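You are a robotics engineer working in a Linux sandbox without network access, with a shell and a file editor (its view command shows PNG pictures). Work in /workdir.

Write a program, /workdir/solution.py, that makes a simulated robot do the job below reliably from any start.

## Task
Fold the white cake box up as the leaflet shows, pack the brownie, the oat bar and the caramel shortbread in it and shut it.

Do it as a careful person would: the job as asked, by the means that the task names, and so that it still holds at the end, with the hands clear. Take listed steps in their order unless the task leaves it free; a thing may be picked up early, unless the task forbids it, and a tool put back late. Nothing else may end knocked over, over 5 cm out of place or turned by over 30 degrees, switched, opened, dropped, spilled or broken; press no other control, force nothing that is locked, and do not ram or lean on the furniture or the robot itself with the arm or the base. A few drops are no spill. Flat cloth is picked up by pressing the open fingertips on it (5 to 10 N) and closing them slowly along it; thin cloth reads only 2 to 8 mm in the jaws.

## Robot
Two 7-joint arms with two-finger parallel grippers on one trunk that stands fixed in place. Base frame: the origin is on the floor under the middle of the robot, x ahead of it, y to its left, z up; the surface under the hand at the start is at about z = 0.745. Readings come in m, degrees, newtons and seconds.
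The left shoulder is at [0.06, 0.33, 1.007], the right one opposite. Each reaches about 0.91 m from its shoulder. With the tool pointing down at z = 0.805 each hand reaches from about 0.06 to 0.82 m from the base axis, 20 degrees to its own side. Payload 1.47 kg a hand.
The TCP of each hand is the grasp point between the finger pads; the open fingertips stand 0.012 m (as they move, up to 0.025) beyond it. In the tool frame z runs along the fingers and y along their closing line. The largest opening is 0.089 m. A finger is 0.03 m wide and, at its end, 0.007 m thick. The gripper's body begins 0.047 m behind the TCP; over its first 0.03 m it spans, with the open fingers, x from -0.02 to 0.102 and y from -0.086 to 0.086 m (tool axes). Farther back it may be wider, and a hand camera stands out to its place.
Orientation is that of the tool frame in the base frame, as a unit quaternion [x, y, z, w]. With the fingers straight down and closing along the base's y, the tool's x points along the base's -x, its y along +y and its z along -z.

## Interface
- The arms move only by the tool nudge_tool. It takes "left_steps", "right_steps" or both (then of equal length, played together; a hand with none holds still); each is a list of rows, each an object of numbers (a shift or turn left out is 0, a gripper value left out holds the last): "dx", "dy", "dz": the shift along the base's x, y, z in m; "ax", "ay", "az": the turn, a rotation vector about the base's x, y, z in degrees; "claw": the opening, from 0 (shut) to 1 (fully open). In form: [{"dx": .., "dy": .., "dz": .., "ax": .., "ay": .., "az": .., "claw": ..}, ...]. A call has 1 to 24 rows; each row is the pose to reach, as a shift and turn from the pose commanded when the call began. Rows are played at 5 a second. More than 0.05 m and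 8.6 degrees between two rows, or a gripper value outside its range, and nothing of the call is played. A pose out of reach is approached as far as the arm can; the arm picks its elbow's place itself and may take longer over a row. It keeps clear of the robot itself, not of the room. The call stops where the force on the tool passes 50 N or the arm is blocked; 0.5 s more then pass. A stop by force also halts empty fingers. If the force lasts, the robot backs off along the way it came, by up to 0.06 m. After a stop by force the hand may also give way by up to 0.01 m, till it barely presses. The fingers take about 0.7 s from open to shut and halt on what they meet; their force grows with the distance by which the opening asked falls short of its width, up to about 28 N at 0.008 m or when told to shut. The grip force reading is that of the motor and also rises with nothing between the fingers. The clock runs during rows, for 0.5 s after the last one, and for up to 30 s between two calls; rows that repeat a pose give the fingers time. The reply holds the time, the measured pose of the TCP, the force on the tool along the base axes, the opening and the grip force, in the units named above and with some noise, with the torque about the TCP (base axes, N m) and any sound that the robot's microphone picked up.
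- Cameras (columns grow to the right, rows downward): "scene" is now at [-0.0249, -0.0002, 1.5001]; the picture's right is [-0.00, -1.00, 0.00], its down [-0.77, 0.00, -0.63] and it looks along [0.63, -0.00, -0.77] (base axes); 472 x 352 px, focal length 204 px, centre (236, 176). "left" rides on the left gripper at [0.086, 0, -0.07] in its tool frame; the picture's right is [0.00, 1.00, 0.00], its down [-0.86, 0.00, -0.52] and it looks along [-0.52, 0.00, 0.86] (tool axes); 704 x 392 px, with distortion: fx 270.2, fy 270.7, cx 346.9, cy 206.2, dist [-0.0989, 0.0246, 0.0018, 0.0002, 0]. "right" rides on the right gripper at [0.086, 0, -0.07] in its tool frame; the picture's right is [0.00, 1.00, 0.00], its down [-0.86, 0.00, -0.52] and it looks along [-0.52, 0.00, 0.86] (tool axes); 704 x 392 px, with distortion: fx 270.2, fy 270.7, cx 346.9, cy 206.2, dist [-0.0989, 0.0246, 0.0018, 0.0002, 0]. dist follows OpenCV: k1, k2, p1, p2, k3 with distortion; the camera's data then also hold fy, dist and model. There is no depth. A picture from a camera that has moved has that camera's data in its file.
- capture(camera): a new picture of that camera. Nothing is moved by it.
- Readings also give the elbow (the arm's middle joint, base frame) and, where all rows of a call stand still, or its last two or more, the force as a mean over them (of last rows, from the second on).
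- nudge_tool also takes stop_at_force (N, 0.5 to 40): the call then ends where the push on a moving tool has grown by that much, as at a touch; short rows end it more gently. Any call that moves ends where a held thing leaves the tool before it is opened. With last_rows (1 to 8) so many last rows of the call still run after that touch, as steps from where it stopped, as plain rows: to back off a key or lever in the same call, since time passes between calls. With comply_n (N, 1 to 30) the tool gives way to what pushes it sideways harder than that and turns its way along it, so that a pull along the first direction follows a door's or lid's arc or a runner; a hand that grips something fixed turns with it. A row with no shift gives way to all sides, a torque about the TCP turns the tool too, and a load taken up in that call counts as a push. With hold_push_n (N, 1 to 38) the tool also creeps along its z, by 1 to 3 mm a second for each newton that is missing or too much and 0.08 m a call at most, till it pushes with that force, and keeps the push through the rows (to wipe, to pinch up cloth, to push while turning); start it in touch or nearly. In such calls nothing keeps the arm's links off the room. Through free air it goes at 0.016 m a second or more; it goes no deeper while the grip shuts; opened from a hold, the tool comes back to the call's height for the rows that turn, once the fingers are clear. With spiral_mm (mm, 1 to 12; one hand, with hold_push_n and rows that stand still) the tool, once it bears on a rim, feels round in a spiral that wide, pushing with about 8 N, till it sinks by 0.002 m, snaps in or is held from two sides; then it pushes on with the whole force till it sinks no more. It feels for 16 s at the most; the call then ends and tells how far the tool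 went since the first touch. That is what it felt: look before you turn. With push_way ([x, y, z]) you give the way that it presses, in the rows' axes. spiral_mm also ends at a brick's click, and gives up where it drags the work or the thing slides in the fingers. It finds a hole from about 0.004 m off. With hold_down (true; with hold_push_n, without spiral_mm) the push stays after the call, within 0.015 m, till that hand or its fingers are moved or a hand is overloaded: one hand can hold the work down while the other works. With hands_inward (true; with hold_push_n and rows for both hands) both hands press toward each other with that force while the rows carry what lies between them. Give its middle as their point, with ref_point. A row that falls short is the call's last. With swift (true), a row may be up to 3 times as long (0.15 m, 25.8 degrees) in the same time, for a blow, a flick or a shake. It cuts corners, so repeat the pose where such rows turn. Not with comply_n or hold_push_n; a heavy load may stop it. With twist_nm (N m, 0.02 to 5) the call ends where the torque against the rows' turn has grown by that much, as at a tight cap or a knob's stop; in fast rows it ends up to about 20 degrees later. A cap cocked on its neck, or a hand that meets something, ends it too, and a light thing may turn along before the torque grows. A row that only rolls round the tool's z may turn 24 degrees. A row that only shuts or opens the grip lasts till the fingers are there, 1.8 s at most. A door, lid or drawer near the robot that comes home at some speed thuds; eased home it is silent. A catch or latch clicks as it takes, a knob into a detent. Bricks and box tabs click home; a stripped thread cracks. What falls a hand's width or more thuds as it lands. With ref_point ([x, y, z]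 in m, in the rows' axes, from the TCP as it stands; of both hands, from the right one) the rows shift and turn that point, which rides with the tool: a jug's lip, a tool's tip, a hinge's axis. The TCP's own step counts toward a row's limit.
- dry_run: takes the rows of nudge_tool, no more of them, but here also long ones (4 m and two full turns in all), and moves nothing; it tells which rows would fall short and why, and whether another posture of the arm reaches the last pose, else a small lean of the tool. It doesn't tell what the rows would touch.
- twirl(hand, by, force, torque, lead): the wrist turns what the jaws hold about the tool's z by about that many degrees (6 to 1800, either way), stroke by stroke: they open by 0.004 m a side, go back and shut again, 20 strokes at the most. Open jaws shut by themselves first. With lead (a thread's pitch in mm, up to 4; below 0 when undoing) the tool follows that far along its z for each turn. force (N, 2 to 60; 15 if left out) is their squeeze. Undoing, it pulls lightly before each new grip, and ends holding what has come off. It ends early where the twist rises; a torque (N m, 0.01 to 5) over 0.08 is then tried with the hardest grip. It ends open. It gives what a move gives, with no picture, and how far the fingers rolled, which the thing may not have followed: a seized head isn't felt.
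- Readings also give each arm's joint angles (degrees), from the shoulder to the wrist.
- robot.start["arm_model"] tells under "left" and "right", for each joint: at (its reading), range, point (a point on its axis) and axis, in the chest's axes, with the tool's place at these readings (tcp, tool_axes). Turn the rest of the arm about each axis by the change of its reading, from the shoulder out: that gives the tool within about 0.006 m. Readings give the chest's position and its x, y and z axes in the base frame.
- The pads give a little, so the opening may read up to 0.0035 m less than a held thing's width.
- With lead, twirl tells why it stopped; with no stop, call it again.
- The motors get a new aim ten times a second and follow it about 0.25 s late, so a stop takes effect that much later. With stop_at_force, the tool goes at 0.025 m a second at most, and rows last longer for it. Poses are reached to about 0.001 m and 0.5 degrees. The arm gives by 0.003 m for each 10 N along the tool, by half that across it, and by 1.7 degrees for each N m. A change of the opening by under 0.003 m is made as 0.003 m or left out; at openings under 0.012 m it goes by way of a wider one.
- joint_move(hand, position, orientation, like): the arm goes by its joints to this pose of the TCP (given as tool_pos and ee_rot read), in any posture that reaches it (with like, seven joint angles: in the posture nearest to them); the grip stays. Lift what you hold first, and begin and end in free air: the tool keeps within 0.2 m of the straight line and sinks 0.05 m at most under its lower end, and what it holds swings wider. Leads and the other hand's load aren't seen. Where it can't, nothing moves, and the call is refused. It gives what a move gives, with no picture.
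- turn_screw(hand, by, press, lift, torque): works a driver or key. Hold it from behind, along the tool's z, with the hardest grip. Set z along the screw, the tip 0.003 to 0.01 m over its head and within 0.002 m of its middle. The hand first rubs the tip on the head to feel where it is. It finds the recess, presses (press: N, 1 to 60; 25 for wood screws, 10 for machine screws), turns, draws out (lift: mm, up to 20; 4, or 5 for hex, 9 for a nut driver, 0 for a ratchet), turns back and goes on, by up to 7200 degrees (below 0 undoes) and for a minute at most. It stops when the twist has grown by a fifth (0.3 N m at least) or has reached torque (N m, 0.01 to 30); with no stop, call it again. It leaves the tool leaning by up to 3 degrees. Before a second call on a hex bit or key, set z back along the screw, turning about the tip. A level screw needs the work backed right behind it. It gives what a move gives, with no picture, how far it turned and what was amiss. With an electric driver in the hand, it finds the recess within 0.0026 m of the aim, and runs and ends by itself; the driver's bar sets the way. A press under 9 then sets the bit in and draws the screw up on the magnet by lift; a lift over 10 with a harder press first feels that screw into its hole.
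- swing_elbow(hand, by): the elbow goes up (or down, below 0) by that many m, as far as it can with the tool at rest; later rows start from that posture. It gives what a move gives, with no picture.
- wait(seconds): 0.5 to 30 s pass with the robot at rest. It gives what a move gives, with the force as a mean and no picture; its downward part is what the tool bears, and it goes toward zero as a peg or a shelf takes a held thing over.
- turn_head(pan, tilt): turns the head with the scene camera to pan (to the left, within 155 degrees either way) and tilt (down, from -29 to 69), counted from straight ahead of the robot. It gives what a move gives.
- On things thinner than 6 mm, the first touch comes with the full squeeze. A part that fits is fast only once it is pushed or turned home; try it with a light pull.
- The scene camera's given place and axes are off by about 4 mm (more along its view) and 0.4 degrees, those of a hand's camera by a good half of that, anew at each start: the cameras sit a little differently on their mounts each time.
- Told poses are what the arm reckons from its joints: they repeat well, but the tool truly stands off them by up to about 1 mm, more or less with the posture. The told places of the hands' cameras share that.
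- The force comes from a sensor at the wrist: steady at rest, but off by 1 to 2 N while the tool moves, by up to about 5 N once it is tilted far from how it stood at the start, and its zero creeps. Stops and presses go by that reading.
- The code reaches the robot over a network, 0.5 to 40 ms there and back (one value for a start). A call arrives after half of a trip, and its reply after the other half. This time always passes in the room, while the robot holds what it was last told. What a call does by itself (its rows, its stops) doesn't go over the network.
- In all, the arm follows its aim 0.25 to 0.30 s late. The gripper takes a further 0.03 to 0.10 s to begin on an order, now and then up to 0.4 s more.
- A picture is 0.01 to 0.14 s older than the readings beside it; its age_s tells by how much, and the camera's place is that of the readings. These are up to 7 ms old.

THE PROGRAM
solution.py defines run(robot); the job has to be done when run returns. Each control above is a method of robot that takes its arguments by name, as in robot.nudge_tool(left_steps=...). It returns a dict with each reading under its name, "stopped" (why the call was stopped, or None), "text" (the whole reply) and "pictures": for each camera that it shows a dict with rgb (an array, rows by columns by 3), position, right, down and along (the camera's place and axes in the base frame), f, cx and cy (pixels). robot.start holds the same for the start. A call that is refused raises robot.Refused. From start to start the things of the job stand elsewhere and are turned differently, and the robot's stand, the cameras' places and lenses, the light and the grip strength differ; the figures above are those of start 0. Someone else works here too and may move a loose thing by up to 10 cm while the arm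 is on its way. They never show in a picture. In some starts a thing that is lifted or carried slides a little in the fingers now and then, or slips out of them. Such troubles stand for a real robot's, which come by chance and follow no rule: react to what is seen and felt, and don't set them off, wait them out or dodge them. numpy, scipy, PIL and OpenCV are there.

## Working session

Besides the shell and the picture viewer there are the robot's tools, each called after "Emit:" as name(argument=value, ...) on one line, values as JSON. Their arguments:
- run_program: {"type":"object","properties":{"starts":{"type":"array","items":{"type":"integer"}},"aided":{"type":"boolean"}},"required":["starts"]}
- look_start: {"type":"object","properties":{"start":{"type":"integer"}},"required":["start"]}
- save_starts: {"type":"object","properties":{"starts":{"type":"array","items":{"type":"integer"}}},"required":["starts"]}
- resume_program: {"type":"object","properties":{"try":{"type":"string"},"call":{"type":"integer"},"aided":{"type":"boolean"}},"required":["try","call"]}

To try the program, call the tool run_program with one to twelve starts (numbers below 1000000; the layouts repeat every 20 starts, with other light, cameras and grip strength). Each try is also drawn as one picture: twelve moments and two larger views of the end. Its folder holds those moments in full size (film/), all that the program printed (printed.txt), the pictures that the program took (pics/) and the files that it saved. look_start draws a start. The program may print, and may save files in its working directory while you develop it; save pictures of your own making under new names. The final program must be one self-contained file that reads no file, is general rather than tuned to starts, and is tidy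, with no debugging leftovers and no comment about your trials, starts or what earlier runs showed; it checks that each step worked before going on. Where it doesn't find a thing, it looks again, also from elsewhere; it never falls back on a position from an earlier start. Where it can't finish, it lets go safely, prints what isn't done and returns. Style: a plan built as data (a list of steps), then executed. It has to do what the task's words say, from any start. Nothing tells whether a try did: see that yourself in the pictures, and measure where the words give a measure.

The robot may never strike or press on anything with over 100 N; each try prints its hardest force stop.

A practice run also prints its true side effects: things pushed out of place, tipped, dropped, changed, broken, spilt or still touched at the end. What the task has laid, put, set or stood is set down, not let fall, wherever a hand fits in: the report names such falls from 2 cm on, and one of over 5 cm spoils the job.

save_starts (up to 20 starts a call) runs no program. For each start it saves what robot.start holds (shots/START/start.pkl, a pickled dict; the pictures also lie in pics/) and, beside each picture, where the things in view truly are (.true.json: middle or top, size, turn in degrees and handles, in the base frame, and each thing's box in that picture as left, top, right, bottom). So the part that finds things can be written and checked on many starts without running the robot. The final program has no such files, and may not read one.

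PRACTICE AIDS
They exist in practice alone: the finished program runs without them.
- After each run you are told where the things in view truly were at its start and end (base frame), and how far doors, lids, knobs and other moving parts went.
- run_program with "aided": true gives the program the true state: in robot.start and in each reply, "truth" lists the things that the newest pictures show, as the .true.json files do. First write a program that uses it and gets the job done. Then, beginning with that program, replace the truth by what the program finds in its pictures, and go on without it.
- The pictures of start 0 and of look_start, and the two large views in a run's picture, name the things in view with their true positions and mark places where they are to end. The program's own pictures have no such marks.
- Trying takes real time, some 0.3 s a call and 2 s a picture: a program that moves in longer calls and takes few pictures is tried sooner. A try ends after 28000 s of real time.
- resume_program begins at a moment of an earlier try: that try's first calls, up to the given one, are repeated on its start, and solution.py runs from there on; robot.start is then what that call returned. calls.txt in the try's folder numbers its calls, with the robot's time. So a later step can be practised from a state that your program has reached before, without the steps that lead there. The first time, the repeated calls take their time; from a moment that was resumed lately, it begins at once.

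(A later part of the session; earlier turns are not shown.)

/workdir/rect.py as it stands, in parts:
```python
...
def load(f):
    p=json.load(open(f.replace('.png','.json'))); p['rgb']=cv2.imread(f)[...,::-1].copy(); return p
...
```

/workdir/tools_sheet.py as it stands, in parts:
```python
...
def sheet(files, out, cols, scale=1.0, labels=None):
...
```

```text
truly, at the end (base frame, m): white cake box middle [0.496, -0.081, 0.746], turned 4.0 degrees; white cake box inside top [0.495, -0.079, 0.748], turned 4.0 degrees; caramel shortbread middle [0.653, -0.314, 0.764], turned 84.0 degrees; white cake box front wall middle [0.504, -0.198, 0.746], turned to -0.0 degrees (shut 90.0, open 0.0); white cake box back wall middle [0.488, 0.036, 0.746], turned to -0.0 degrees (shut 90.0, open 0.0); white cake box wall top middle [0.506, -0.227, 0.746], turned to -0.0 degrees (shut 90.0, open 0.0); white cake box inner wall middle [0.507, -0.255, 0.746], turned to 0.0 degrees (shut 90.0, open 0.0); white cake box left front ear middle [0.392, -0.206, 0.746], turned to -0.0 degrees (shut 90.0, open 0.0); white cake box right front ear middle [0.615, -0.191, 0.746], turned to -0.0 degrees (shut 90.0, open 0.0); white cake box left back ear middle [0.376, 0.028, 0.746], turned to 0.0 degrees (shut 90.0, open 0.0); white cake box right back ear middle [0.599, 0.043, 0.746], turned to 0.0 degrees (shut 90.0, open 0.0); white cake box lid middle [0.48, 0.148, 0.746], turned to 0.0 degrees (shut 90.0, open 0.0); white cake box left lid wing middle [0.378, 0.144, 0.746], turned to 0.0 degrees (shut 90.0, open 0.0); white cake box right lid wing middle [0.581, 0.158, 0.746], turned to 0.0 degrees (shut 90.0, open 0.0); white cake box left side middle [0.384, -0.089, 0.746],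 turned to 0.0 degrees (shut 90.0, open 0.0); white cake box right side middle [0.607, -0.073, 0.746], turned to 0.0 degrees (shut 90.0, open 0.0)
truly, parts that move: white cake box left front ear turns from 90 (shut) to 0 (open) degrees: -0 at the start, -0 to -0 on the way, -0 at the end; white cake box back wall turns from 90 (shut) to 0 (open) degrees: -0 at the start, -0 to -0 on the way, -0 at the end; white cake box inner wall turns from 90 (shut) to 0 (open) degrees: 0 at the start, 0 to 0 on the way, 0 at the end; white cake box wall top turns from 90 (shut) to 0 (open) degrees: -0 at the start, -0 to -0 on the way, -0 at the end; white cake box right back ear turns from 90 (shut) to 0 (open) degrees: 0 at the start, 0 to 0 on the way, 0 at the end; white cake box front wall turns from 90 (shut) to 0 (open) degrees: -0 at the start, -0 to -0 on the way, -0 at the end; white cake box left back ear turns from 90 (shut) to 0 (open) degrees: 0 at the start, 0 to 0 on the way, 0 at the end; white cake box lid turns from 90 (shut) to 0 (open) degrees: 0 at the start, 0 to 0 on the way, 0 at the end
frame [495.7 -81.  745. ] 3.94
jump left None [-109.0, -63.9, 62.2, 115.7, 53.9, 100.8, 35.1] [-0.2  0.5 -0.4]
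jump right None [6.1, -12.5, -1.8, 121.4, -0.5, 71.4, 94.4] [ 0.4  0.  -0.2]
frame [495.7 -80.9 745. ] 3.97

start 12: the program ran to its end; ended at 13 s after 8 calls; force stops 0; side effects: none; picture: runs/052_start12/film.png
truly, at the start (base frame, m): white cake box middle [0.493, 0.122, 0.746], turned 7.0 degrees; brownie middle [0.394, -0.374, 0.765], turned -8.0 degrees; white cake box inside top [0.493, 0.124, 0.748], turned 7.0 degrees; oat bar middle [0.412, -0.286, 0.764], turned -15.0 degrees; caramel shortbread middle [0.43, -0.198, 0.764], turned -10.0 degrees; serving slate middle [0.412, -0.286, 0.749], turned -12.0 degrees; white cake box front wall middle [0.508, 0.006, 0.746], turned to -0.0 degrees (shut 90.0, open 0.0); white cake box left front ear middle [0.397, -0.009, 0.746], turned to -0.0 degrees (shut 90.0, open 0.0); white cake box wall top middle [0.512, -0.023, 0.746], turned to -0.0 degrees (shut 90.0, open 0.0); white cake box left side middle [0.382, 0.108, 0.746], turned to 0.0 degrees (shut 90.0, open 0.0); white cake box inner wall middle [0.515, -0.051, 0.746], turned to 0.0 degrees (shut 90.0, open 0.0); white cake box right front ear middle [0.619, 0.019, 0.746], turned to -0.0 degrees (shut 90.0, open 0.0); white cake box right side middle [0.605, 0.136, 0.746], turned to 0.0 degrees (shut 90.0, open 0.0); white cake box back wall middle [0.479, 0.238, 0.746], turned to -0.0 degrees (shut 90.0, open 0.0); white cake box left back ear middle [0.368, 0.224, 0.746], turned to 0.0 degrees (shut 90.0, open 0.0); cake box leaflet middle [0.736, 0.197, 0.878], turned -87.0 degrees
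truly, at the end (base frame, m): white cake box middle [0.493, 0.122, 0.746], turned 7.0 degrees; brownie middle [0.394, -0.374, 0.765], turned -8.0 degrees; white cake box inside top [0.493, 0.124, 0.748], turned 7.0 degrees; oat bar middle [0.412, -0.286, 0.764], turned -15.0 degrees; caramel shortbread middle [0.43, -0.198, 0.764], turned -10.0 degrees; white cake box front wall middle [0.508, 0.006, 0.746], turned to -0.0 degrees (shut 90.0, open 0.0); white cake box back wall middle [0.479, 0.238, 0.746], turned to -0.0 degrees (shut 90.0, open 0.0); white cake box wall top middle [0.512, -0.023, 0.746], turned to -0.0 degrees (shut 90.0, open 0.0); white cake box inner wall middle [0.515, -0.051, 0.746], turned to 0.0 degrees (shut 90.0, open 0.0); white cake box right front ear middle [0.619, 0.019, 0.746], turned to -0.0 degrees (shut 90.0, open 0.0); white cake box left front ear middle [0.397, -0.009, 0.746], turned to -0.0 degrees (shut 90.0, open 0.0); white cake box left back ear middle [0.368, 0.224, 0.746], turned to 0.0 degrees (shut 90.0, open 0.0); white cake box right back ear middle [0.59, 0.252, 0.746], turned to 0.0 degrees (shut 90.0, open 0.0); white cake box lid middle [0.465, 0.349, 0.746], turned to 0.0 degrees (shut 90.0, open 0.0); white cake box left lid wing middle [0.363, 0.34, 0.746], turned to 0.0 degrees (shut 90.0, open 0.0); white cake box right lid wing middle [0.566, 0.365, 0.746], turned to 0.0 degrees (shut 90.0, open 0.0)
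truly, parts that move: white cake box front wall turns from 90 (shut) to 0 (open) degrees: -0 at the start, -0 to -0 on the way, -0 at the end; white cake box left front ear turns from 90 (shut) to 0 (open) degrees: -0 at the start, -0 to -0 on the way, -0 at the end; white cake box wall top turns from 90 (shut) to 0 (open) degrees: -0 at the start, -0 to -0 on the way, -0 at the end; white cake box left side turns from 90 (shut) to 0 (open) degrees: 0 at the start, 0 to 0 on the way, 0 at the end; white cake box inner wall turns from 90 (shut) to 0 (open) degrees: 0 at the start, 0 to 0 on the way, 0 at the end; white cake box right front ear turns from 90 (shut) to 0 (open) degrees: -0 at the start, -0 to -0 on the way, -0 at the end; white cake box right side turns from 90 (shut) to 0 (open) degrees: 0 at the start, 0 to 0 on the way, 0 at the end; white cake box back wall turns from 90 (shut) to 0 (open) degrees: -0 at the start, -0 to -0 on the way, -0 at the end
frame [493.4 122.  745. ] 7.26
jump left None [-109.4, -64.4, 62.0, 115.7, 54.3, 101.3, 34.9] [-0.1  0.6  0. ]
jump right None [6.6, -12.9, -2.1, 121.8, -0.7, 71.0, 95.0] [-0.1  0.5  0.1]
frame [493.2 121.7 745. ] 7.02

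start 13: the program ran to its end; ended at 13 s after 8 calls; force stops 0; side effects: none; picture: runs/052_start13/film.png
truly, at the start (base frame, m): white cake box middle [0.467, 0.101, 0.746], turned 11.0 degrees; brownie middle [0.746, -0.17, 0.765], turned 98.0 degrees; white cake box inside top [0.466, 0.103, 0.748], turned 11.0 degrees; oat bar middle [0.657, -0.177, 0.764], turned 91.0 degrees; caramel shortbread middle [0.567, -0.183, 0.764], turned 96.0 degrees; white cake box back wall middle [0.445, 0.216, 0.746], turned to -0.0 degrees (shut 90.0, open 0.0); white cake box left side middle [0.356, 0.08, 0.746], turned to 0.0 degrees (shut 90.0, open 0.0); white cake box right side middle [0.577, 0.122, 0.746], turned to 0.0 degrees (shut 90.0, open 0.0); white cake box left back ear middle [0.335, 0.195, 0.746], turned to 0.0 degrees (shut 90.0, open 0.0); white cake box front wall middle [0.488, -0.014, 0.746], turned to -0.0 degrees (shut 90.0, open 0.0); white cake box right back ear middle [0.555, 0.237, 0.746], turned to 0.0 degrees (shut 90.0, open 0.0); white cake box wall top middle [0.494, -0.042, 0.746], turned to -0.0 degrees (shut 90.0, open 0.0); white cake box left front ear middle [0.378, -0.035, 0.746], turned to -0.0 degrees (shut 90.0, open 0.0); serving slate middle [0.657, -0.177, 0.749], turned 94.0 degrees; white cake box right front ear middle [0.598, 0.007, 0.746], turned to -0.0 degrees (shut 90.0, open 0.0); white cake box inner wall middle [0.499, -0.07, 0.746], turned to -0.0 degrees (shut 90.0, open 0.0)
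truly, at the end (base frame, m): white cake box middle [0.467, 0.101, 0.746], turned 11.0 degrees; brownie middle [0.746, -0.17, 0.765], turned 98.0 degrees; white cake box inside top [0.466, 0.103, 0.748], turned 11.0 degrees; oat bar middle [0.657, -0.177, 0.764], turned 91.0 degrees; caramel shortbread middle [0.567, -0.183, 0.764], turned 96.0 degrees; white cake box front wall middle [0.488, -0.014, 0.746], turned to -0.0 degrees (shut 90.0, open 0.0); white cake box back wall middle [0.445, 0.216, 0.746], turned to -0.0 degrees (shut 90.0, open 0.0); white cake box wall top middle [0.494, -0.042, 0.746], turned to -0.0 degrees (shut 90.0, open 0.0); white cake box inner wall middle [0.499, -0.07, 0.746], turned to -0.0 degrees (shut 90.0, open 0.0); white cake box right front ear middle [0.598, 0.007, 0.746], turned to -0.0 degrees (shut 90.0, open 0.0); white cake box left front ear middle [0.378, -0.035, 0.746], turned to -0.0 degrees (shut 90.0, open 0.0); white cake box right back ear middle [0.555, 0.237, 0.746], turned to 0.0 degrees (shut 90.0, open 0.0); white cake box left back ear middle [0.335, 0.195, 0.746], turned to 0.0 degrees (shut 90.0, open 0.0); white cake box lid middle [0.424, 0.326, 0.746], turned to 0.0 degrees (shut 90.0, open 0.0); white cake box right lid wing middle [0.523, 0.349, 0.746], turned to 0.0 degrees (shut 90.0, open 0.0); white cake box left lid wing middle [0.323, 0.311, 0.746], turned to 0.0 degrees (shut 90.0, open 0.0)
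truly, parts that move: white cake box back wall turns from 90 (shut) to 0 (open) degrees: -0 at the start, -0 to -0 on the way, -0 at the end; white cake box left side turns from 90 (shut) to 0 (open) degrees: 0 at the start, 0 to 0 on the way, 0 at the end; white cake box right side turns from 90 (shut) to 0 (open) degrees: 0 at the start, 0 to 0 on the way, 0 at the end; white cake box left back ear turns from 90 (shut) to 0 (open) degrees: 0 at the start, 0 to 0 on the way, 0 at the end; white cake box front wall turns from 90 (shut) to 0 (open) degrees: -0 at the start, -0 to -0 on the way, -0 at the end; white cake box right back ear turns from 90 (shut) to 0 (open) degrees: 0 at the start, 0 to 0 on the way, 0 at the end; white cake box wall top turns from 90 (shut) to 0 (open) degrees: -0 at the start, -0 to -0 on the way, -0 at the end; white cake box left front ear turns from 90 (shut) to 0 (open) degrees: -0 at the start, -0 to -0 on the way, -0 at the end
frame [466.8 101.  745. ] 10.84
jump left None [-108.9, -63.4, 62.4, 115.6, 53.6, 100.6, 35.5] [0.3 0.1 0.1]
jump right None [5.2, -12.7, -0.9, 121.4, -0.3, 71.4, 94.3] [ 0.2 -0.3  0.6]
frame [466.7 100.9 745. ] 10.79

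start 14: the program ran to its end; ended at 13 s after 8 calls; force stops 0; side effects: none; picture: runs/052_start14/film.png
truly, at the start (base frame, m): white cake box middle [0.442, 0.145, 0.746], turned 1.0 degrees; brownie middle [0.635, -0.179, 0.765], turned -31.0 degrees; white cake box inside top [0.442, 0.147, 0.748], turned 1.0 degrees; oat bar middle [0.687, -0.105, 0.764], turned -38.0 degrees; caramel shortbread middle [0.738, -0.031, 0.764], turned -33.0 degrees; white cake box back wall middle [0.439, 0.262, 0.746], turned to -0.0 degrees (shut 90.0, open 0.0); white cake box left side middle [0.33, 0.142, 0.746], turned to -0.0 degrees (shut 90.0, open 0.0); white cake box left back ear middle [0.327, 0.259, 0.746], turned to 0.0 degrees (shut 90.0, open 0.0); white cake box right side middle [0.554, 0.148, 0.746], turned to 0.0 degrees (shut 90.0, open 0.0); white cake box right back ear middle [0.551, 0.265, 0.746], turned to 0.0 degrees (shut 90.0, open 0.0); white cake box front wall middle [0.445, 0.028, 0.746], turned to -0.0 degrees (shut 90.0, open 0.0); white cake box left front ear middle [0.333, 0.025, 0.746], turned to -0.0 degrees (shut 90.0, open 0.0); white cake box wall top middle [0.446, -0.001, 0.746], turned to -0.0 degrees (shut 90.0, open 0.0); white cake box lid middle [0.436, 0.374, 0.746], turned to 0.0 degrees (shut 90.0, open 0.0); white cake box right front ear middle [0.557, 0.031, 0.746], turned to -0.0 degrees (shut 90.0, open 0.0); white cake box left lid wing middle [0.334, 0.375, 0.746], turned to 0.0 degrees (shut 90.0, open 0.0)
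truly, at the end (base frame, m): white cake box middle [0.442, 0.145, 0.746], turned 1.0 degrees; brownie middle [0.635, -0.179, 0.765], turned -31.0 degrees; white cake box inside top [0.442, 0.147, 0.748], turned 1.0 degrees; oat bar middle [0.687, -0.105, 0.764], turned -38.0 degrees; caramel shortbread middle [0.738, -0.031, 0.764], turned -33.0 degrees; white cake box back wall middle [0.439, 0.262, 0.746], turned to -0.0 degrees (shut 90.0, open 0.0); white cake box front wall middle [0.445, 0.028, 0.746], turned to -0.0 degrees (shut 90.0, open 0.0); white cake box wall top middle [0.446, -0.001, 0.746], turned to -0.0 degrees (shut 90.0, open 0.0); white cake box inner wall middle [0.447, -0.029, 0.746], turned to 0.0 degrees (shut 90.0, open 0.0); white cake box right back ear middle [0.551, 0.265, 0.746], turned to 0.0 degrees (shut 90.0, open 0.0); white cake box left front ear middle [0.333, 0.025, 0.746], turned to -0.0 degrees (shut 90.0, open 0.0); white cake box left back ear middle [0.327, 0.259, 0.746], turned to 0.0 degrees (shut 90.0, open 0.0); white cake box right front ear middle [0.557, 0.031, 0.746], turned to -0.0 degrees (shut 90.0, open 0.0); white cake box lid middle [0.436, 0.374, 0.746], turned to 0.0 degrees (shut 90.0, open 0.0); white cake box right lid wing middle [0.538, 0.38, 0.746], turned to 0.0 degrees (shut 90.0, open 0.0); white cake box left lid wing middle [0.334, 0.375, 0.746], turned to 0.0 degrees (shut 90.0, open 0.0)
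truly, parts that move: white cake box back wall turns from 90 (shut) to 0 (open) degrees: -0 at the start, -0 to -0 on the way, -0 at the end; white cake box left side turns from 90 (shut) to 0 (open) degrees: -0 at the start, -0 to -0 on the way, -0 at the end; white cake box left back ear turns from 90 (shut) to 0 (open) degrees: 0 at the start, 0 to 0 on the way, 0 at the end; white cake box right side turns from 90 (shut) to 0 (open) degrees: 0 at the start, 0 to 0 on the way, 0 at the end; white cake box right back ear turns from 90 (shut) to 0 (open) degrees: 0 at the start, 0 to 0 on the way, 0 at the end; white cake box front wall turns from 90 (shut) to 0 (open) degrees: -0 at the start, -0 to -0 on the way, -0 at the end; white cake box left front ear turns from 90 (shut) to 0 (open) degrees: -0 at the start, -0 to -0 on the way, -0 at the end; white cake box wall top turns from 90 (shut) to 0 (open) degrees: -0 at the start, -0 to -0 on the way, -0 at the end
frame [442.4 145.2 745. ] 1.51
jump left None [-110.1, -65.7, 61.6, 115.7, 55.3, 102.2, 34.0] [ 0.1  0.7 -0.6]
jump right None [6.6, -13.0, -2.2, 121.9, -0.6, 70.9, 94.7] [ 0.  -0.2 -0.1]
frame [442.3 145.1 745. ] 1.48

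start 17: the program ran to its end; ended at 13 s after 8 calls; force stops 0; side effects: none; picture: runs/052_start17/film.png
truly, at the start (base frame, m): white cake box middle [0.475, 0.294, 0.746], turned -2.0 degrees; brownie middle [0.709, -0.081, 0.765], turned 134.0 degrees; white cake box inside top [0.475, 0.295, 0.748], turned -2.0 degrees; oat bar middle [0.64, -0.139, 0.764], turned 127.0 degrees; caramel shortbread middle [0.571, -0.196, 0.764], turned 132.0 degrees; white cake box front wall middle [0.471, 0.176, 0.746], turned to -0.0 degrees (shut 90.0, open 0.0); white cake box left front ear middle [0.359, 0.18, 0.746], turned to -0.0 degrees (shut 90.0, open 0.0); white cake box wall top middle [0.47, 0.148, 0.746], turned to -0.0 degrees (shut 90.0, open 0.0); white cake box inner wall middle [0.469, 0.119, 0.746], turned to 0.0 degrees (shut 90.0, open 0.0); white cake box left side middle [0.362, 0.297, 0.746], turned to 0.0 degrees (shut 90.0, open 0.0); white cake box right front ear middle [0.583, 0.173, 0.746], turned to -0.0 degrees (shut 90.0, open 0.0); serving slate middle [0.64, -0.139, 0.749], turned 130.0 degrees; white cake box right side middle [0.587, 0.29, 0.746], turned to 0.0 degrees (shut 90.0, open 0.0); white cake box back wall middle [0.478, 0.411, 0.746], turned to -0.0 degrees (shut 90.0, open 0.0); white cake box left back ear middle [0.366, 0.414, 0.746], turned to 0.0 degrees (shut 90.0, open 0.0); white cake box right back ear middle [0.59, 0.407, 0.746], turned to 0.0 degrees (shut 90.0, open 0.0)
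truly, at the end (base frame, m): white cake box middle [0.475, 0.294, 0.746], turned -2.0 degrees; brownie middle [0.709, -0.081, 0.765], turned 134.0 degrees; white cake box inside top [0.475, 0.295, 0.748], turned -2.0 degrees; oat bar middle [0.64, -0.139, 0.764], turned 127.0 degrees; caramel shortbread middle [0.571, -0.196, 0.764], turned 132.0 degrees; white cake box front wall middle [0.471, 0.176, 0.746], turned to -0.0 degrees (shut 90.0, open 0.0); white cake box back wall middle [0.478, 0.411, 0.746], turned to -0.0 degrees (shut 90.0, open 0.0); white cake box wall top middle [0.47, 0.148, 0.746], turned to -0.0 degrees (shut 90.0, open 0.0); white cake box inner wall middle [0.469, 0.119, 0.746], turned to 0.0 degrees (shut 90.0, open 0.0); white cake box right front ear middle [0.583, 0.173, 0.746], turned to -0.0 degrees (shut 90.0, open 0.0); white cake box left front ear middle [0.359, 0.18, 0.746], turned to -0.0 degrees (shut 90.0, open 0.0); white cake box lid middle [0.482, 0.523, 0.746], turned to 0.0 degrees (shut 90.0, open 0.0); white cake box right back ear middle [0.59, 0.407, 0.746], turned to 0.0 degrees (shut 90.0, open 0.0); white cake box left back ear middle [0.366, 0.414, 0.746], turned to 0.0 degrees (shut 90.0, open 0.0); white cake box right lid wing middle [0.584, 0.523, 0.746], turned to 0.0 degrees (shut 90.0, open 0.0); white cake box left lid wing middle [0.38, 0.529, 0.746], turned to 0.0 degrees (shut 90.0, open 0.0)
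truly, parts that move: white cake box front wall turns from 90 (shut) to 0 (open) degrees: -0 at the start, -0 to -0 on the way, -0 at the end; white cake box left front ear turns from 90 (shut) to 0 (open) degrees: -0 at the start, -0 to -0 on the way, -0 at the end; white cake box wall top turns from 90 (shut) to 0 (open) degrees: -0 at the start, -0 to -0 on the way, -0 at the end; white cake box inner wall turns from 90 (shut) to 0 (open) degrees: 0 at the start, 0 to 0 on the way, 0 at the end; white cake box left side turns from 90 (shut) to 0 (open) degrees: 0 at the start, 0 to 0 on the way, 0 at the end; white cake box right front ear turns from 90 (shut) to 0 (open) degrees: -0 at the start, -0 to -0 on the way, -0 at the end; white cake box right side turns from 90 (shut) to 0 (open) degrees: 0 at the start, 0 to 0 on the way, 0 at the end; white cake box back wall turns from 90 (shut) to 0 (open) degrees: -0 at the start, -0 to -0 on the way, -0 at the end
frame [474.6 293.6 745. ] -1.61
jump left None [-108.7, -63.6, 62.2, 115.8, 53.8, 100.6, 35.3] [0.  0.  0.1]
jump right None [8.9, -13.1, -4.3, 122.1, -1.0, 70.9, 94.9] [-0.7 -0.4 -0.6]
frame [474.7 293.6 745. ] -1.75

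start 19: the program ran to its end; ended at 13 s after 8 calls; force stops 0; side effects: none; picture: runs/052_start19/film.png
truly, at the start (base frame, m): white cake box middle [0.459, 0.223, 0.746], turned 4.0 degrees; brownie middle [0.45, -0.25, 0.765], turned 9.0 degrees; white cake box inside top [0.458, 0.225, 0.748], turned 4.0 degrees; oat bar middle [0.442, -0.16, 0.764], turned 2.0 degrees; caramel shortbread middle [0.435, -0.07, 0.764], turned 7.0 degrees; serving slate middle [0.442, -0.16, 0.749], turned 5.0 degrees; white cake box inner wall middle [0.472, 0.049, 0.746], turned to 0.0 degrees (shut 90.0, open 0.0); white cake box back wall middle [0.45, 0.34, 0.746], turned to -0.0 degrees (shut 90.0, open 0.0); white cake box wall top middle [0.47, 0.078, 0.746], turned to -0.0 degrees (shut 90.0, open 0.0); white cake box left side middle [0.347, 0.215, 0.746], turned to 0.0 degrees (shut 90.0, open 0.0); white cake box right side middle [0.57, 0.232, 0.746], turned to 0.0 degrees (shut 90.0, open 0.0); white cake box left back ear middle [0.338, 0.331, 0.746], turned to 0.0 degrees (shut 90.0, open 0.0); white cake box right back ear middle [0.561, 0.348, 0.746], turned to 0.0 degrees (shut 90.0, open 0.0); white cake box front wall middle [0.467, 0.106, 0.746], turned to -0.0 degrees (shut 90.0, open 0.0); white cake box left front ear middle [0.356, 0.098, 0.746], turned to -0.0 degrees (shut 90.0, open 0.0); white cake box right front ear middle [0.579, 0.115, 0.746], turned to -0.0 degrees (shut 90.0, open 0.0)
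truly, at the end (base frame, m): white cake box middle [0.459, 0.223, 0.746], turned 4.0 degrees; brownie middle [0.45, -0.25, 0.765], turned 9.0 degrees; white cake box inside top [0.458, 0.225, 0.748], turned 4.0 degrees; oat bar middle [0.442, -0.16, 0.764], turned 2.0 degrees; caramel shortbread middle [0.435, -0.07, 0.764], turned 7.0 degrees; white cake box front wall middle [0.467, 0.106, 0.746], turned to -0.0 degrees (shut 90.0, open 0.0); white cake box back wall middle [0.45, 0.34, 0.746], turned to -0.0 degrees (shut 90.0, open 0.0); white cake box wall top middle [0.47, 0.078, 0.746], turned to -0.0 degrees (shut 90.0, open 0.0); white cake box inner wall middle [0.472, 0.049, 0.746], turned to 0.0 degrees (shut 90.0, open 0.0); white cake box right front ear middle [0.579, 0.115, 0.746], turned to -0.0 degrees (shut 90.0, open 0.0); white cake box right back ear middle [0.561, 0.348, 0.746], turned to 0.0 degrees (shut 90.0, open 0.0); white cake box left back ear middle [0.338, 0.331, 0.746], turned to 0.0 degrees (shut 90.0, open 0.0); white cake box left front ear middle [0.356, 0.098, 0.746], turned to -0.0 degrees (shut 90.0, open 0.0); white cake box lid middle [0.441, 0.452, 0.746], turned to 0.0 degrees (shut 90.0, open 0.0); white cake box right lid wing middle [0.542, 0.463, 0.746], turned to 0.0 degrees (shut 90.0, open 0.0); white cake box left lid wing middle [0.339, 0.448, 0.746], turned to 0.0 degrees (shut 90.0, open 0.0)
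truly, parts that move: white cake box inner wall turns from 90 (shut) to 0 (open) degrees: 0 at the start, 0 to 0 on the way, 0 at the end; white cake box back wall turns from 90 (shut) to 0 (open) degrees: -0 at the start, -0 to -0 on the way, -0 at the end; white cake box wall top turns from 90 (shut) to 0 (open) degrees: -0 at the start, -0 to -0 on the way, -0 at the end; white cake box left side turns from 90 (shut) to 0 (open) degrees: 0 at the start, 0 to 0 on the way, 0 at the end; white cake box right side turns from 90 (shut) to 0 (open) degrees: 0 at the start, 0 to 0 on the way, 0 at the end; white cake box left back ear turns from 90 (shut) to 0 (open) degrees: 0 at the start, 0 to 0 on the way, 0 at the end; white cake box right back ear turns from 90 (shut) to 0 (open) degrees: 0 at the start, 0 to 0 on the way, 0 at the end; white cake box front wall turns from 90 (shut) to 0 (open) degrees: -0 at the start, -0 to -0 on the way, -0 at the end
frame [458.6 223.4 745. ] 4.17
jump left None [-108.1, -62.3, 62.6, 115.9, 52.9, 99.5, 36.0] [ 0.3  0.5 -0.2]
jump right None [7.9, -12.8, -3.4, 121.7, -0.6, 71.2, 94.5] [0.1 0.5 0.1]
frame [458.7 223.5 745. ] 4.36

start 6: the program ran to its end; ended at 13 s after 8 calls; force stops 0; side effects: none; picture: runs/052_start6/film.png
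truly, at the start (base frame, m): white cake box middle [0.463, 0.082, 0.746], turned 8.0 degrees; brownie middle [0.655, -0.241, 0.765], turned -70.0 degrees; white cake box inside top [0.463, 0.084, 0.748], turned 8.0 degrees; oat bar middle [0.742, -0.217, 0.764], turned -77.0 degrees; caramel shortbread middle [0.828, -0.193, 0.764], turned -72.0 degrees; white cake box left side middle [0.352, 0.067, 0.746], turned to 0.0 degrees (shut 90.0, open 0.0); white cake box left back ear middle [0.336, 0.182, 0.746], turned to 0.0 degrees (shut 90.0, open 0.0); white cake box back wall middle [0.447, 0.198, 0.746], turned to -0.0 degrees (shut 90.0, open 0.0); white cake box left front ear middle [0.368, -0.05, 0.746], turned to -0.0 degrees (shut 90.0, open 0.0); white cake box front wall middle [0.479, -0.034, 0.746], turned to -0.0 degrees (shut 90.0, open 0.0); white cake box inner wall middle [0.487, -0.091, 0.746], turned to 0.0 degrees (shut 90.0, open 0.0); white cake box wall top middle [0.483, -0.063, 0.746], turned to -0.0 degrees (shut 90.0, open 0.0); white cake box right side middle [0.574, 0.098, 0.746], turned to 0.0 degrees (shut 90.0, open 0.0); white cake box left lid wing middle [0.33, 0.298, 0.746], turned to 0.0 degrees (shut 90.0, open 0.0); white cake box right back ear middle [0.558, 0.213, 0.746], turned to 0.0 degrees (shut 90.0, open 0.0); white cake box lid middle [0.431, 0.309, 0.746], turned to 0.0 degrees (shut 90.0, open 0.0)
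truly, at the end (base frame, m): white cake box middle [0.463, 0.082, 0.746], turned 8.0 degrees; brownie middle [0.655, -0.241, 0.765], turned -70.0 degrees; white cake box inside top [0.463, 0.084, 0.748], turned 8.0 degrees; oat bar middle [0.742, -0.217, 0.764], turned -77.0 degrees; caramel shortbread middle [0.828, -0.193, 0.764], turned -72.0 degrees; white cake box back wall middle [0.447, 0.198, 0.746], turned to -0.0 degrees (shut 90.0, open 0.0); white cake box front wall middle [0.479, -0.034, 0.746], turned to -0.0 degrees (shut 90.0, open 0.0); white cake box wall top middle [0.483, -0.063, 0.746], turned to -0.0 degrees (shut 90.0, open 0.0); white cake box inner wall middle [0.487, -0.091, 0.746], turned to 0.0 degrees (shut 90.0, open 0.0); white cake box left back ear middle [0.336, 0.182, 0.746], turned to 0.0 degrees (shut 90.0, open 0.0); white cake box right back ear middle [0.558, 0.213, 0.746], turned to 0.0 degrees (shut 90.0, open 0.0); white cake box lid middle [0.431, 0.309, 0.746], turned to 0.0 degrees (shut 90.0, open 0.0); white cake box right front ear middle [0.59, -0.019, 0.746], turned to -0.0 degrees (shut 90.0, open 0.0); white cake box left front ear middle [0.368, -0.05, 0.746], turned to -0.0 degrees (shut 90.0, open 0.0); white cake box left lid wing middle [0.33, 0.298, 0.746], turned to 0.0 degrees (shut 90.0, open 0.0); white cake box right lid wing middle [0.532, 0.327, 0.746], turned to 0.0 degrees (shut 90.0, open 0.0)
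truly, parts that move: white cake box left side turns from 90 (shut) to 0 (open) degrees: 0 at the start, 0 to 0 on the way, 0 at the end; white cake box left back ear turns from 90 (shut) to 0 (open) degrees: 0 at the start, 0 to 0 on the way, 0 at the end; white cake box back wall turns from 90 (shut) to 0 (open) degrees: -0 at the start, -0 to -0 on the way, -0 at the end; white cake box left front ear turns from 90 (shut) to 0 (open) degrees: -0 at the start, -0 to -0 on the way, -0 at the end; white cake box front wall turns from 90 (shut) to 0 (open) degrees: -0 at the start, -0 to -0 on the way, -0 at the end; white cake box inner wall turns from 90 (shut) to 0 (open) degrees: 0 at the start, 0 to 0 on the way, 0 at the end; white cake box wall top turns from 90 (shut) to 0 (open) degrees: -0 at the start, -0 to -0 on the way, -0 at the end; white cake box right side turns from 90 (shut) to 0 (open) degrees: 0 at the start, 0 to 0 on the way, 0 at the end
frame [463.  82. 745.] 8.04
jump left None [-109.0, -63.5, 62.3, 115.7, 53.8, 100.7, 35.2] [ 0.   0.4 -0.5]
jump right None [8.5, -13.0, -3.8, 121.9, -1.0, 71.0, 95.3] [-0.2  0.5 -0.2]
frame [463.   81.9 745. ] 8.06
```

```bash
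cd /workdir; ls runs/052*; ls runs/052*/pics
```

```text
runs/052_start0:
calls.txt
data.pkl
film
film.png
pics
printed.txt
solution.py

runs/052_start10:
calls.txt
data.pkl
film
film.png
pics
printed.txt
solution.py

runs/052_start12:
calls.txt
data.pkl
film
film.png
pics
printed.txt
solution.py

runs/052_start13:
calls.txt
data.pkl
film
film.png
pics
printed.txt
solution.py

runs/052_start14:
calls.txt
data.pkl
film
film.png
pics
printed.txt
solution.py

runs/052_start17:
calls.txt
data.pkl
film
film.png
pics
printed.txt
solution.py

runs/052_start19:
calls.txt
data.pkl
film
film.png
pics
printed.txt
solution.py

runs/052_start3:
calls.txt
data.pkl
film
film.png
pics
printed.txt
solution.py

runs/052_start5:
calls.txt
data.pkl
film
film.png
pics
printed.txt
solution.py

runs/052_start6:
calls.txt
data.pkl
film
film.png
pics
printed.txt
solution.py

runs/052_start7:
calls.txt
data.pkl
film
film.png
pics
printed.txt
solution.py

runs/052_start8:
calls.txt
data.pkl
film
film.png
pics
printed.txt
solution.py
runs/052_start0/pics:
000_left.json
000_left.png
000_right.json
000_right.png
000_scene.json
000_scene.png
004_left.json
004_left.png
005_right.json
005_right.png
006_scene.json
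006_scene.png
008_left.json
008_left.png
009_right.json
009_right.png

runs/052_start10/pics:
000_left.json
000_left.png
000_right.json
000_right.png
000_scene.json
000_scene.png
004_left.json
004_left.png
005_right.json
005_right.png
006_scene.json
006_scene.png
008_left.json
008_left.png
009_right.json
009_right.png

runs/052_start12/pics:
000_left.json
000_left.png
000_right.json
000_right.png
000_scene.json
000_scene.png
004_left.json
004_left.png
005_right.json
005_right.png
006_scene.json
006_scene.png
008_left.json
008_left.png
009_right.json
009_right.png

runs/052_start13/pics:
000_left.json
000_left.png
000_right.json
000_right.png
000_scene.json
000_scene.png
004_left.json
004_left.png
005_right.json
005_right.png
006_scene.json
006_scene.png
008_left.json
008_left.png
009_right.json
009_right.png

runs/052_start14/pics:
000_left.json
000_left.png
000_right.json
000_right.png
000_scene.json
000_scene.png
004_left.json
004_left.png
005_right.json
005_right.png
006_scene.json
006_scene.png
008_left.json
008_left.png
009_right.json
009_right.png

runs/052_start17/pics:
000_left.json
000_left.png
000_right.json
000_right.png
000_scene.json
000_scene.png
004_left.json
004_left.png
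005_right.json
005_right.png
006_scene.json
006_scene.png
008_left.json
008_left.png
009_right.json
009_right.png

runs/052_start19/pics:
000_left.json
000_left.png
000_right.json
000_right.png
000_scene.json
000_scene.png
004_left.json
004_left.png
005_right.json
005_right.png
006_scene.json
006_scene.png
008_left.json
008_left.png
009_right.json
009_right.png

runs/052_start3/pics:
000_left.json
000_left.png
000_right.json
000_right.png
000_scene.json
000_scene.png
004_left.json
004_left.png
005_right.json
005_right.png
006_scene.json
006_scene.png
008_left.json
008_left.png
009_right.json
009_right.png

runs/052_start5/pics:
000_left.json
000_left.png
000_right.json
000_right.png
000_scene.json
000_scene.png
004_left.json
004_left.png
005_right.json
005_right.png
006_scene.json
006_scene.png
008_left.json
008_left.png
009_right.json
009_right.png

runs/052_start6/pics:
000_left.json
000_left.png
000_right.json
000_right.png
000_scene.json
000_scene.png
004_left.json
004_left.png
005_right.json
005_right.png
006_scene.json
006_scene.png
008_left.json
008_left.png
009_right.json
009_right.png

runs/052_start7/pics:
000_left.json
000_left.png
000_right.json
000_right.png
000_scene.json
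000_scene.png
004_left.json
004_left.png
005_right.json
005_right.png
006_scene.json
006_scene.png
008_left.json
008_left.png
009_right.json
009_right.png

runs/052_start8/pics:
000_left.json
000_left.png
000_right.json
000_right.png
000_scene.json
000_scene.png
004_left.json
004_left.png
005_right.json
005_right.png
006_scene.json
006_scene.png
008_left.json
008_left.png
009_right.json
009_right.png
```

```bash
cd /workdir
cat tools_sheet.py; python3 - <<'EOF'
import pickle,cv2,numpy as np
from tools_sheet import sheet
ims=[]
for s in (12,10,13):
    D=pickle.load(open(f'runs/052_start{s}/data.pkl','rb'))
    for d,c in((1,'left'),(1,'right'),(2,'left')): ims.append(D[d]['pics'][c]['rgb'][...,::-1].copy())
print({k:v for k,v in D[1]['pics']['left'].items() if k!='rgb'})
print({k:v for k,v in D[1]['pics']['scene'].items() if k!='rgb'})
print(D[1]['truth']['lid'], D[1]['last'].keys())
sheet(ims,'view/a.png',3)
EOF
```

```text
import sys, numpy as np, cv2
def sheet(files, out, cols, scale=1.0, labels=None):
    ims=[cv2.imread(f) if isinstance(f,str) else f for f in files]
    ims=[cv2.resize(i,None,fx=scale,fy=scale,interpolation=cv2.INTER_AREA if scale<1 else cv2.INTER_CUBIC) for i in ims]
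    h=max(i.shape[0] for i in ims); w=max(i.shape[1] for i in ims)
    rows=(len(ims)+cols-1)//cols
    S=np.zeros((rows*h,cols*w,3),np.uint8)
    for k,i in enumerate(ims):
        r,c=divmod(k,cols); S[r*h:r*h+i.shape[0],c*w:c*w+i.shape[1]]=i
        cv2.putText(S,str(labels[k] if labels else k),(c*w+4,r*h+16),0,0.5,(0,255,255),1)
    cv2.imwrite(out,S)
{'position': array([0.4708, 0.4866, 1.0919]), 'right': array([ 1.0e+00, -6.0e-04, -1.4e-03]), 'down': array([ 2.000e-04, -8.554e-01,  5.180e-01]), 'along': array([-0.0016, -0.518 , -0.8554]), 'f': 270.2, 'cx': 346.9, 'cy': 206.2, 'fy': 270.7, 'dist': array([-0.0989,  0.0246,  0.0018,  0.0002,  0.    ]), 'model': 'radial', 'age_s': 0.029}
{'position': array([-0.0273, -0.0064,  1.4973]), 'right': array([-0.0857, -0.9963,  0.    ]), 'down': array([-0.7944,  0.0684, -0.6035]), 'along': array([ 0.6013, -0.0517, -0.7974]), 'f': 211.4, 'cx': 236.0, 'cy': 176.0, 'age_s': 0.033}
{'name': 'white cake box lid', 'centre': [0.424, 0.326, 0.746], 'moves': 'turns', 'axis': [0.98, 0.19, 0.0], 'pivot': [0.44, 0.241, 0.746], 'now': 0.0, 'shut_open': [90.0, 0.0]} dict_keys(['stopped', 'text', 't', 'left_tool_pos', 'left_ee_rot', 'left_force', 'left_moment', 'left_gripper_width', 'left_grasp_force', 'left_joint angles', 'left_elbow', 'right_tool_pos', 'right_ee_rot', 'right_force', 'right_moment', 'right_gripper_width', 'right_grasp_force', 'right_joint angles', 'right_elbow', 'chest position', 'chest axes', 'head pan, tilt', 'truth'])
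```

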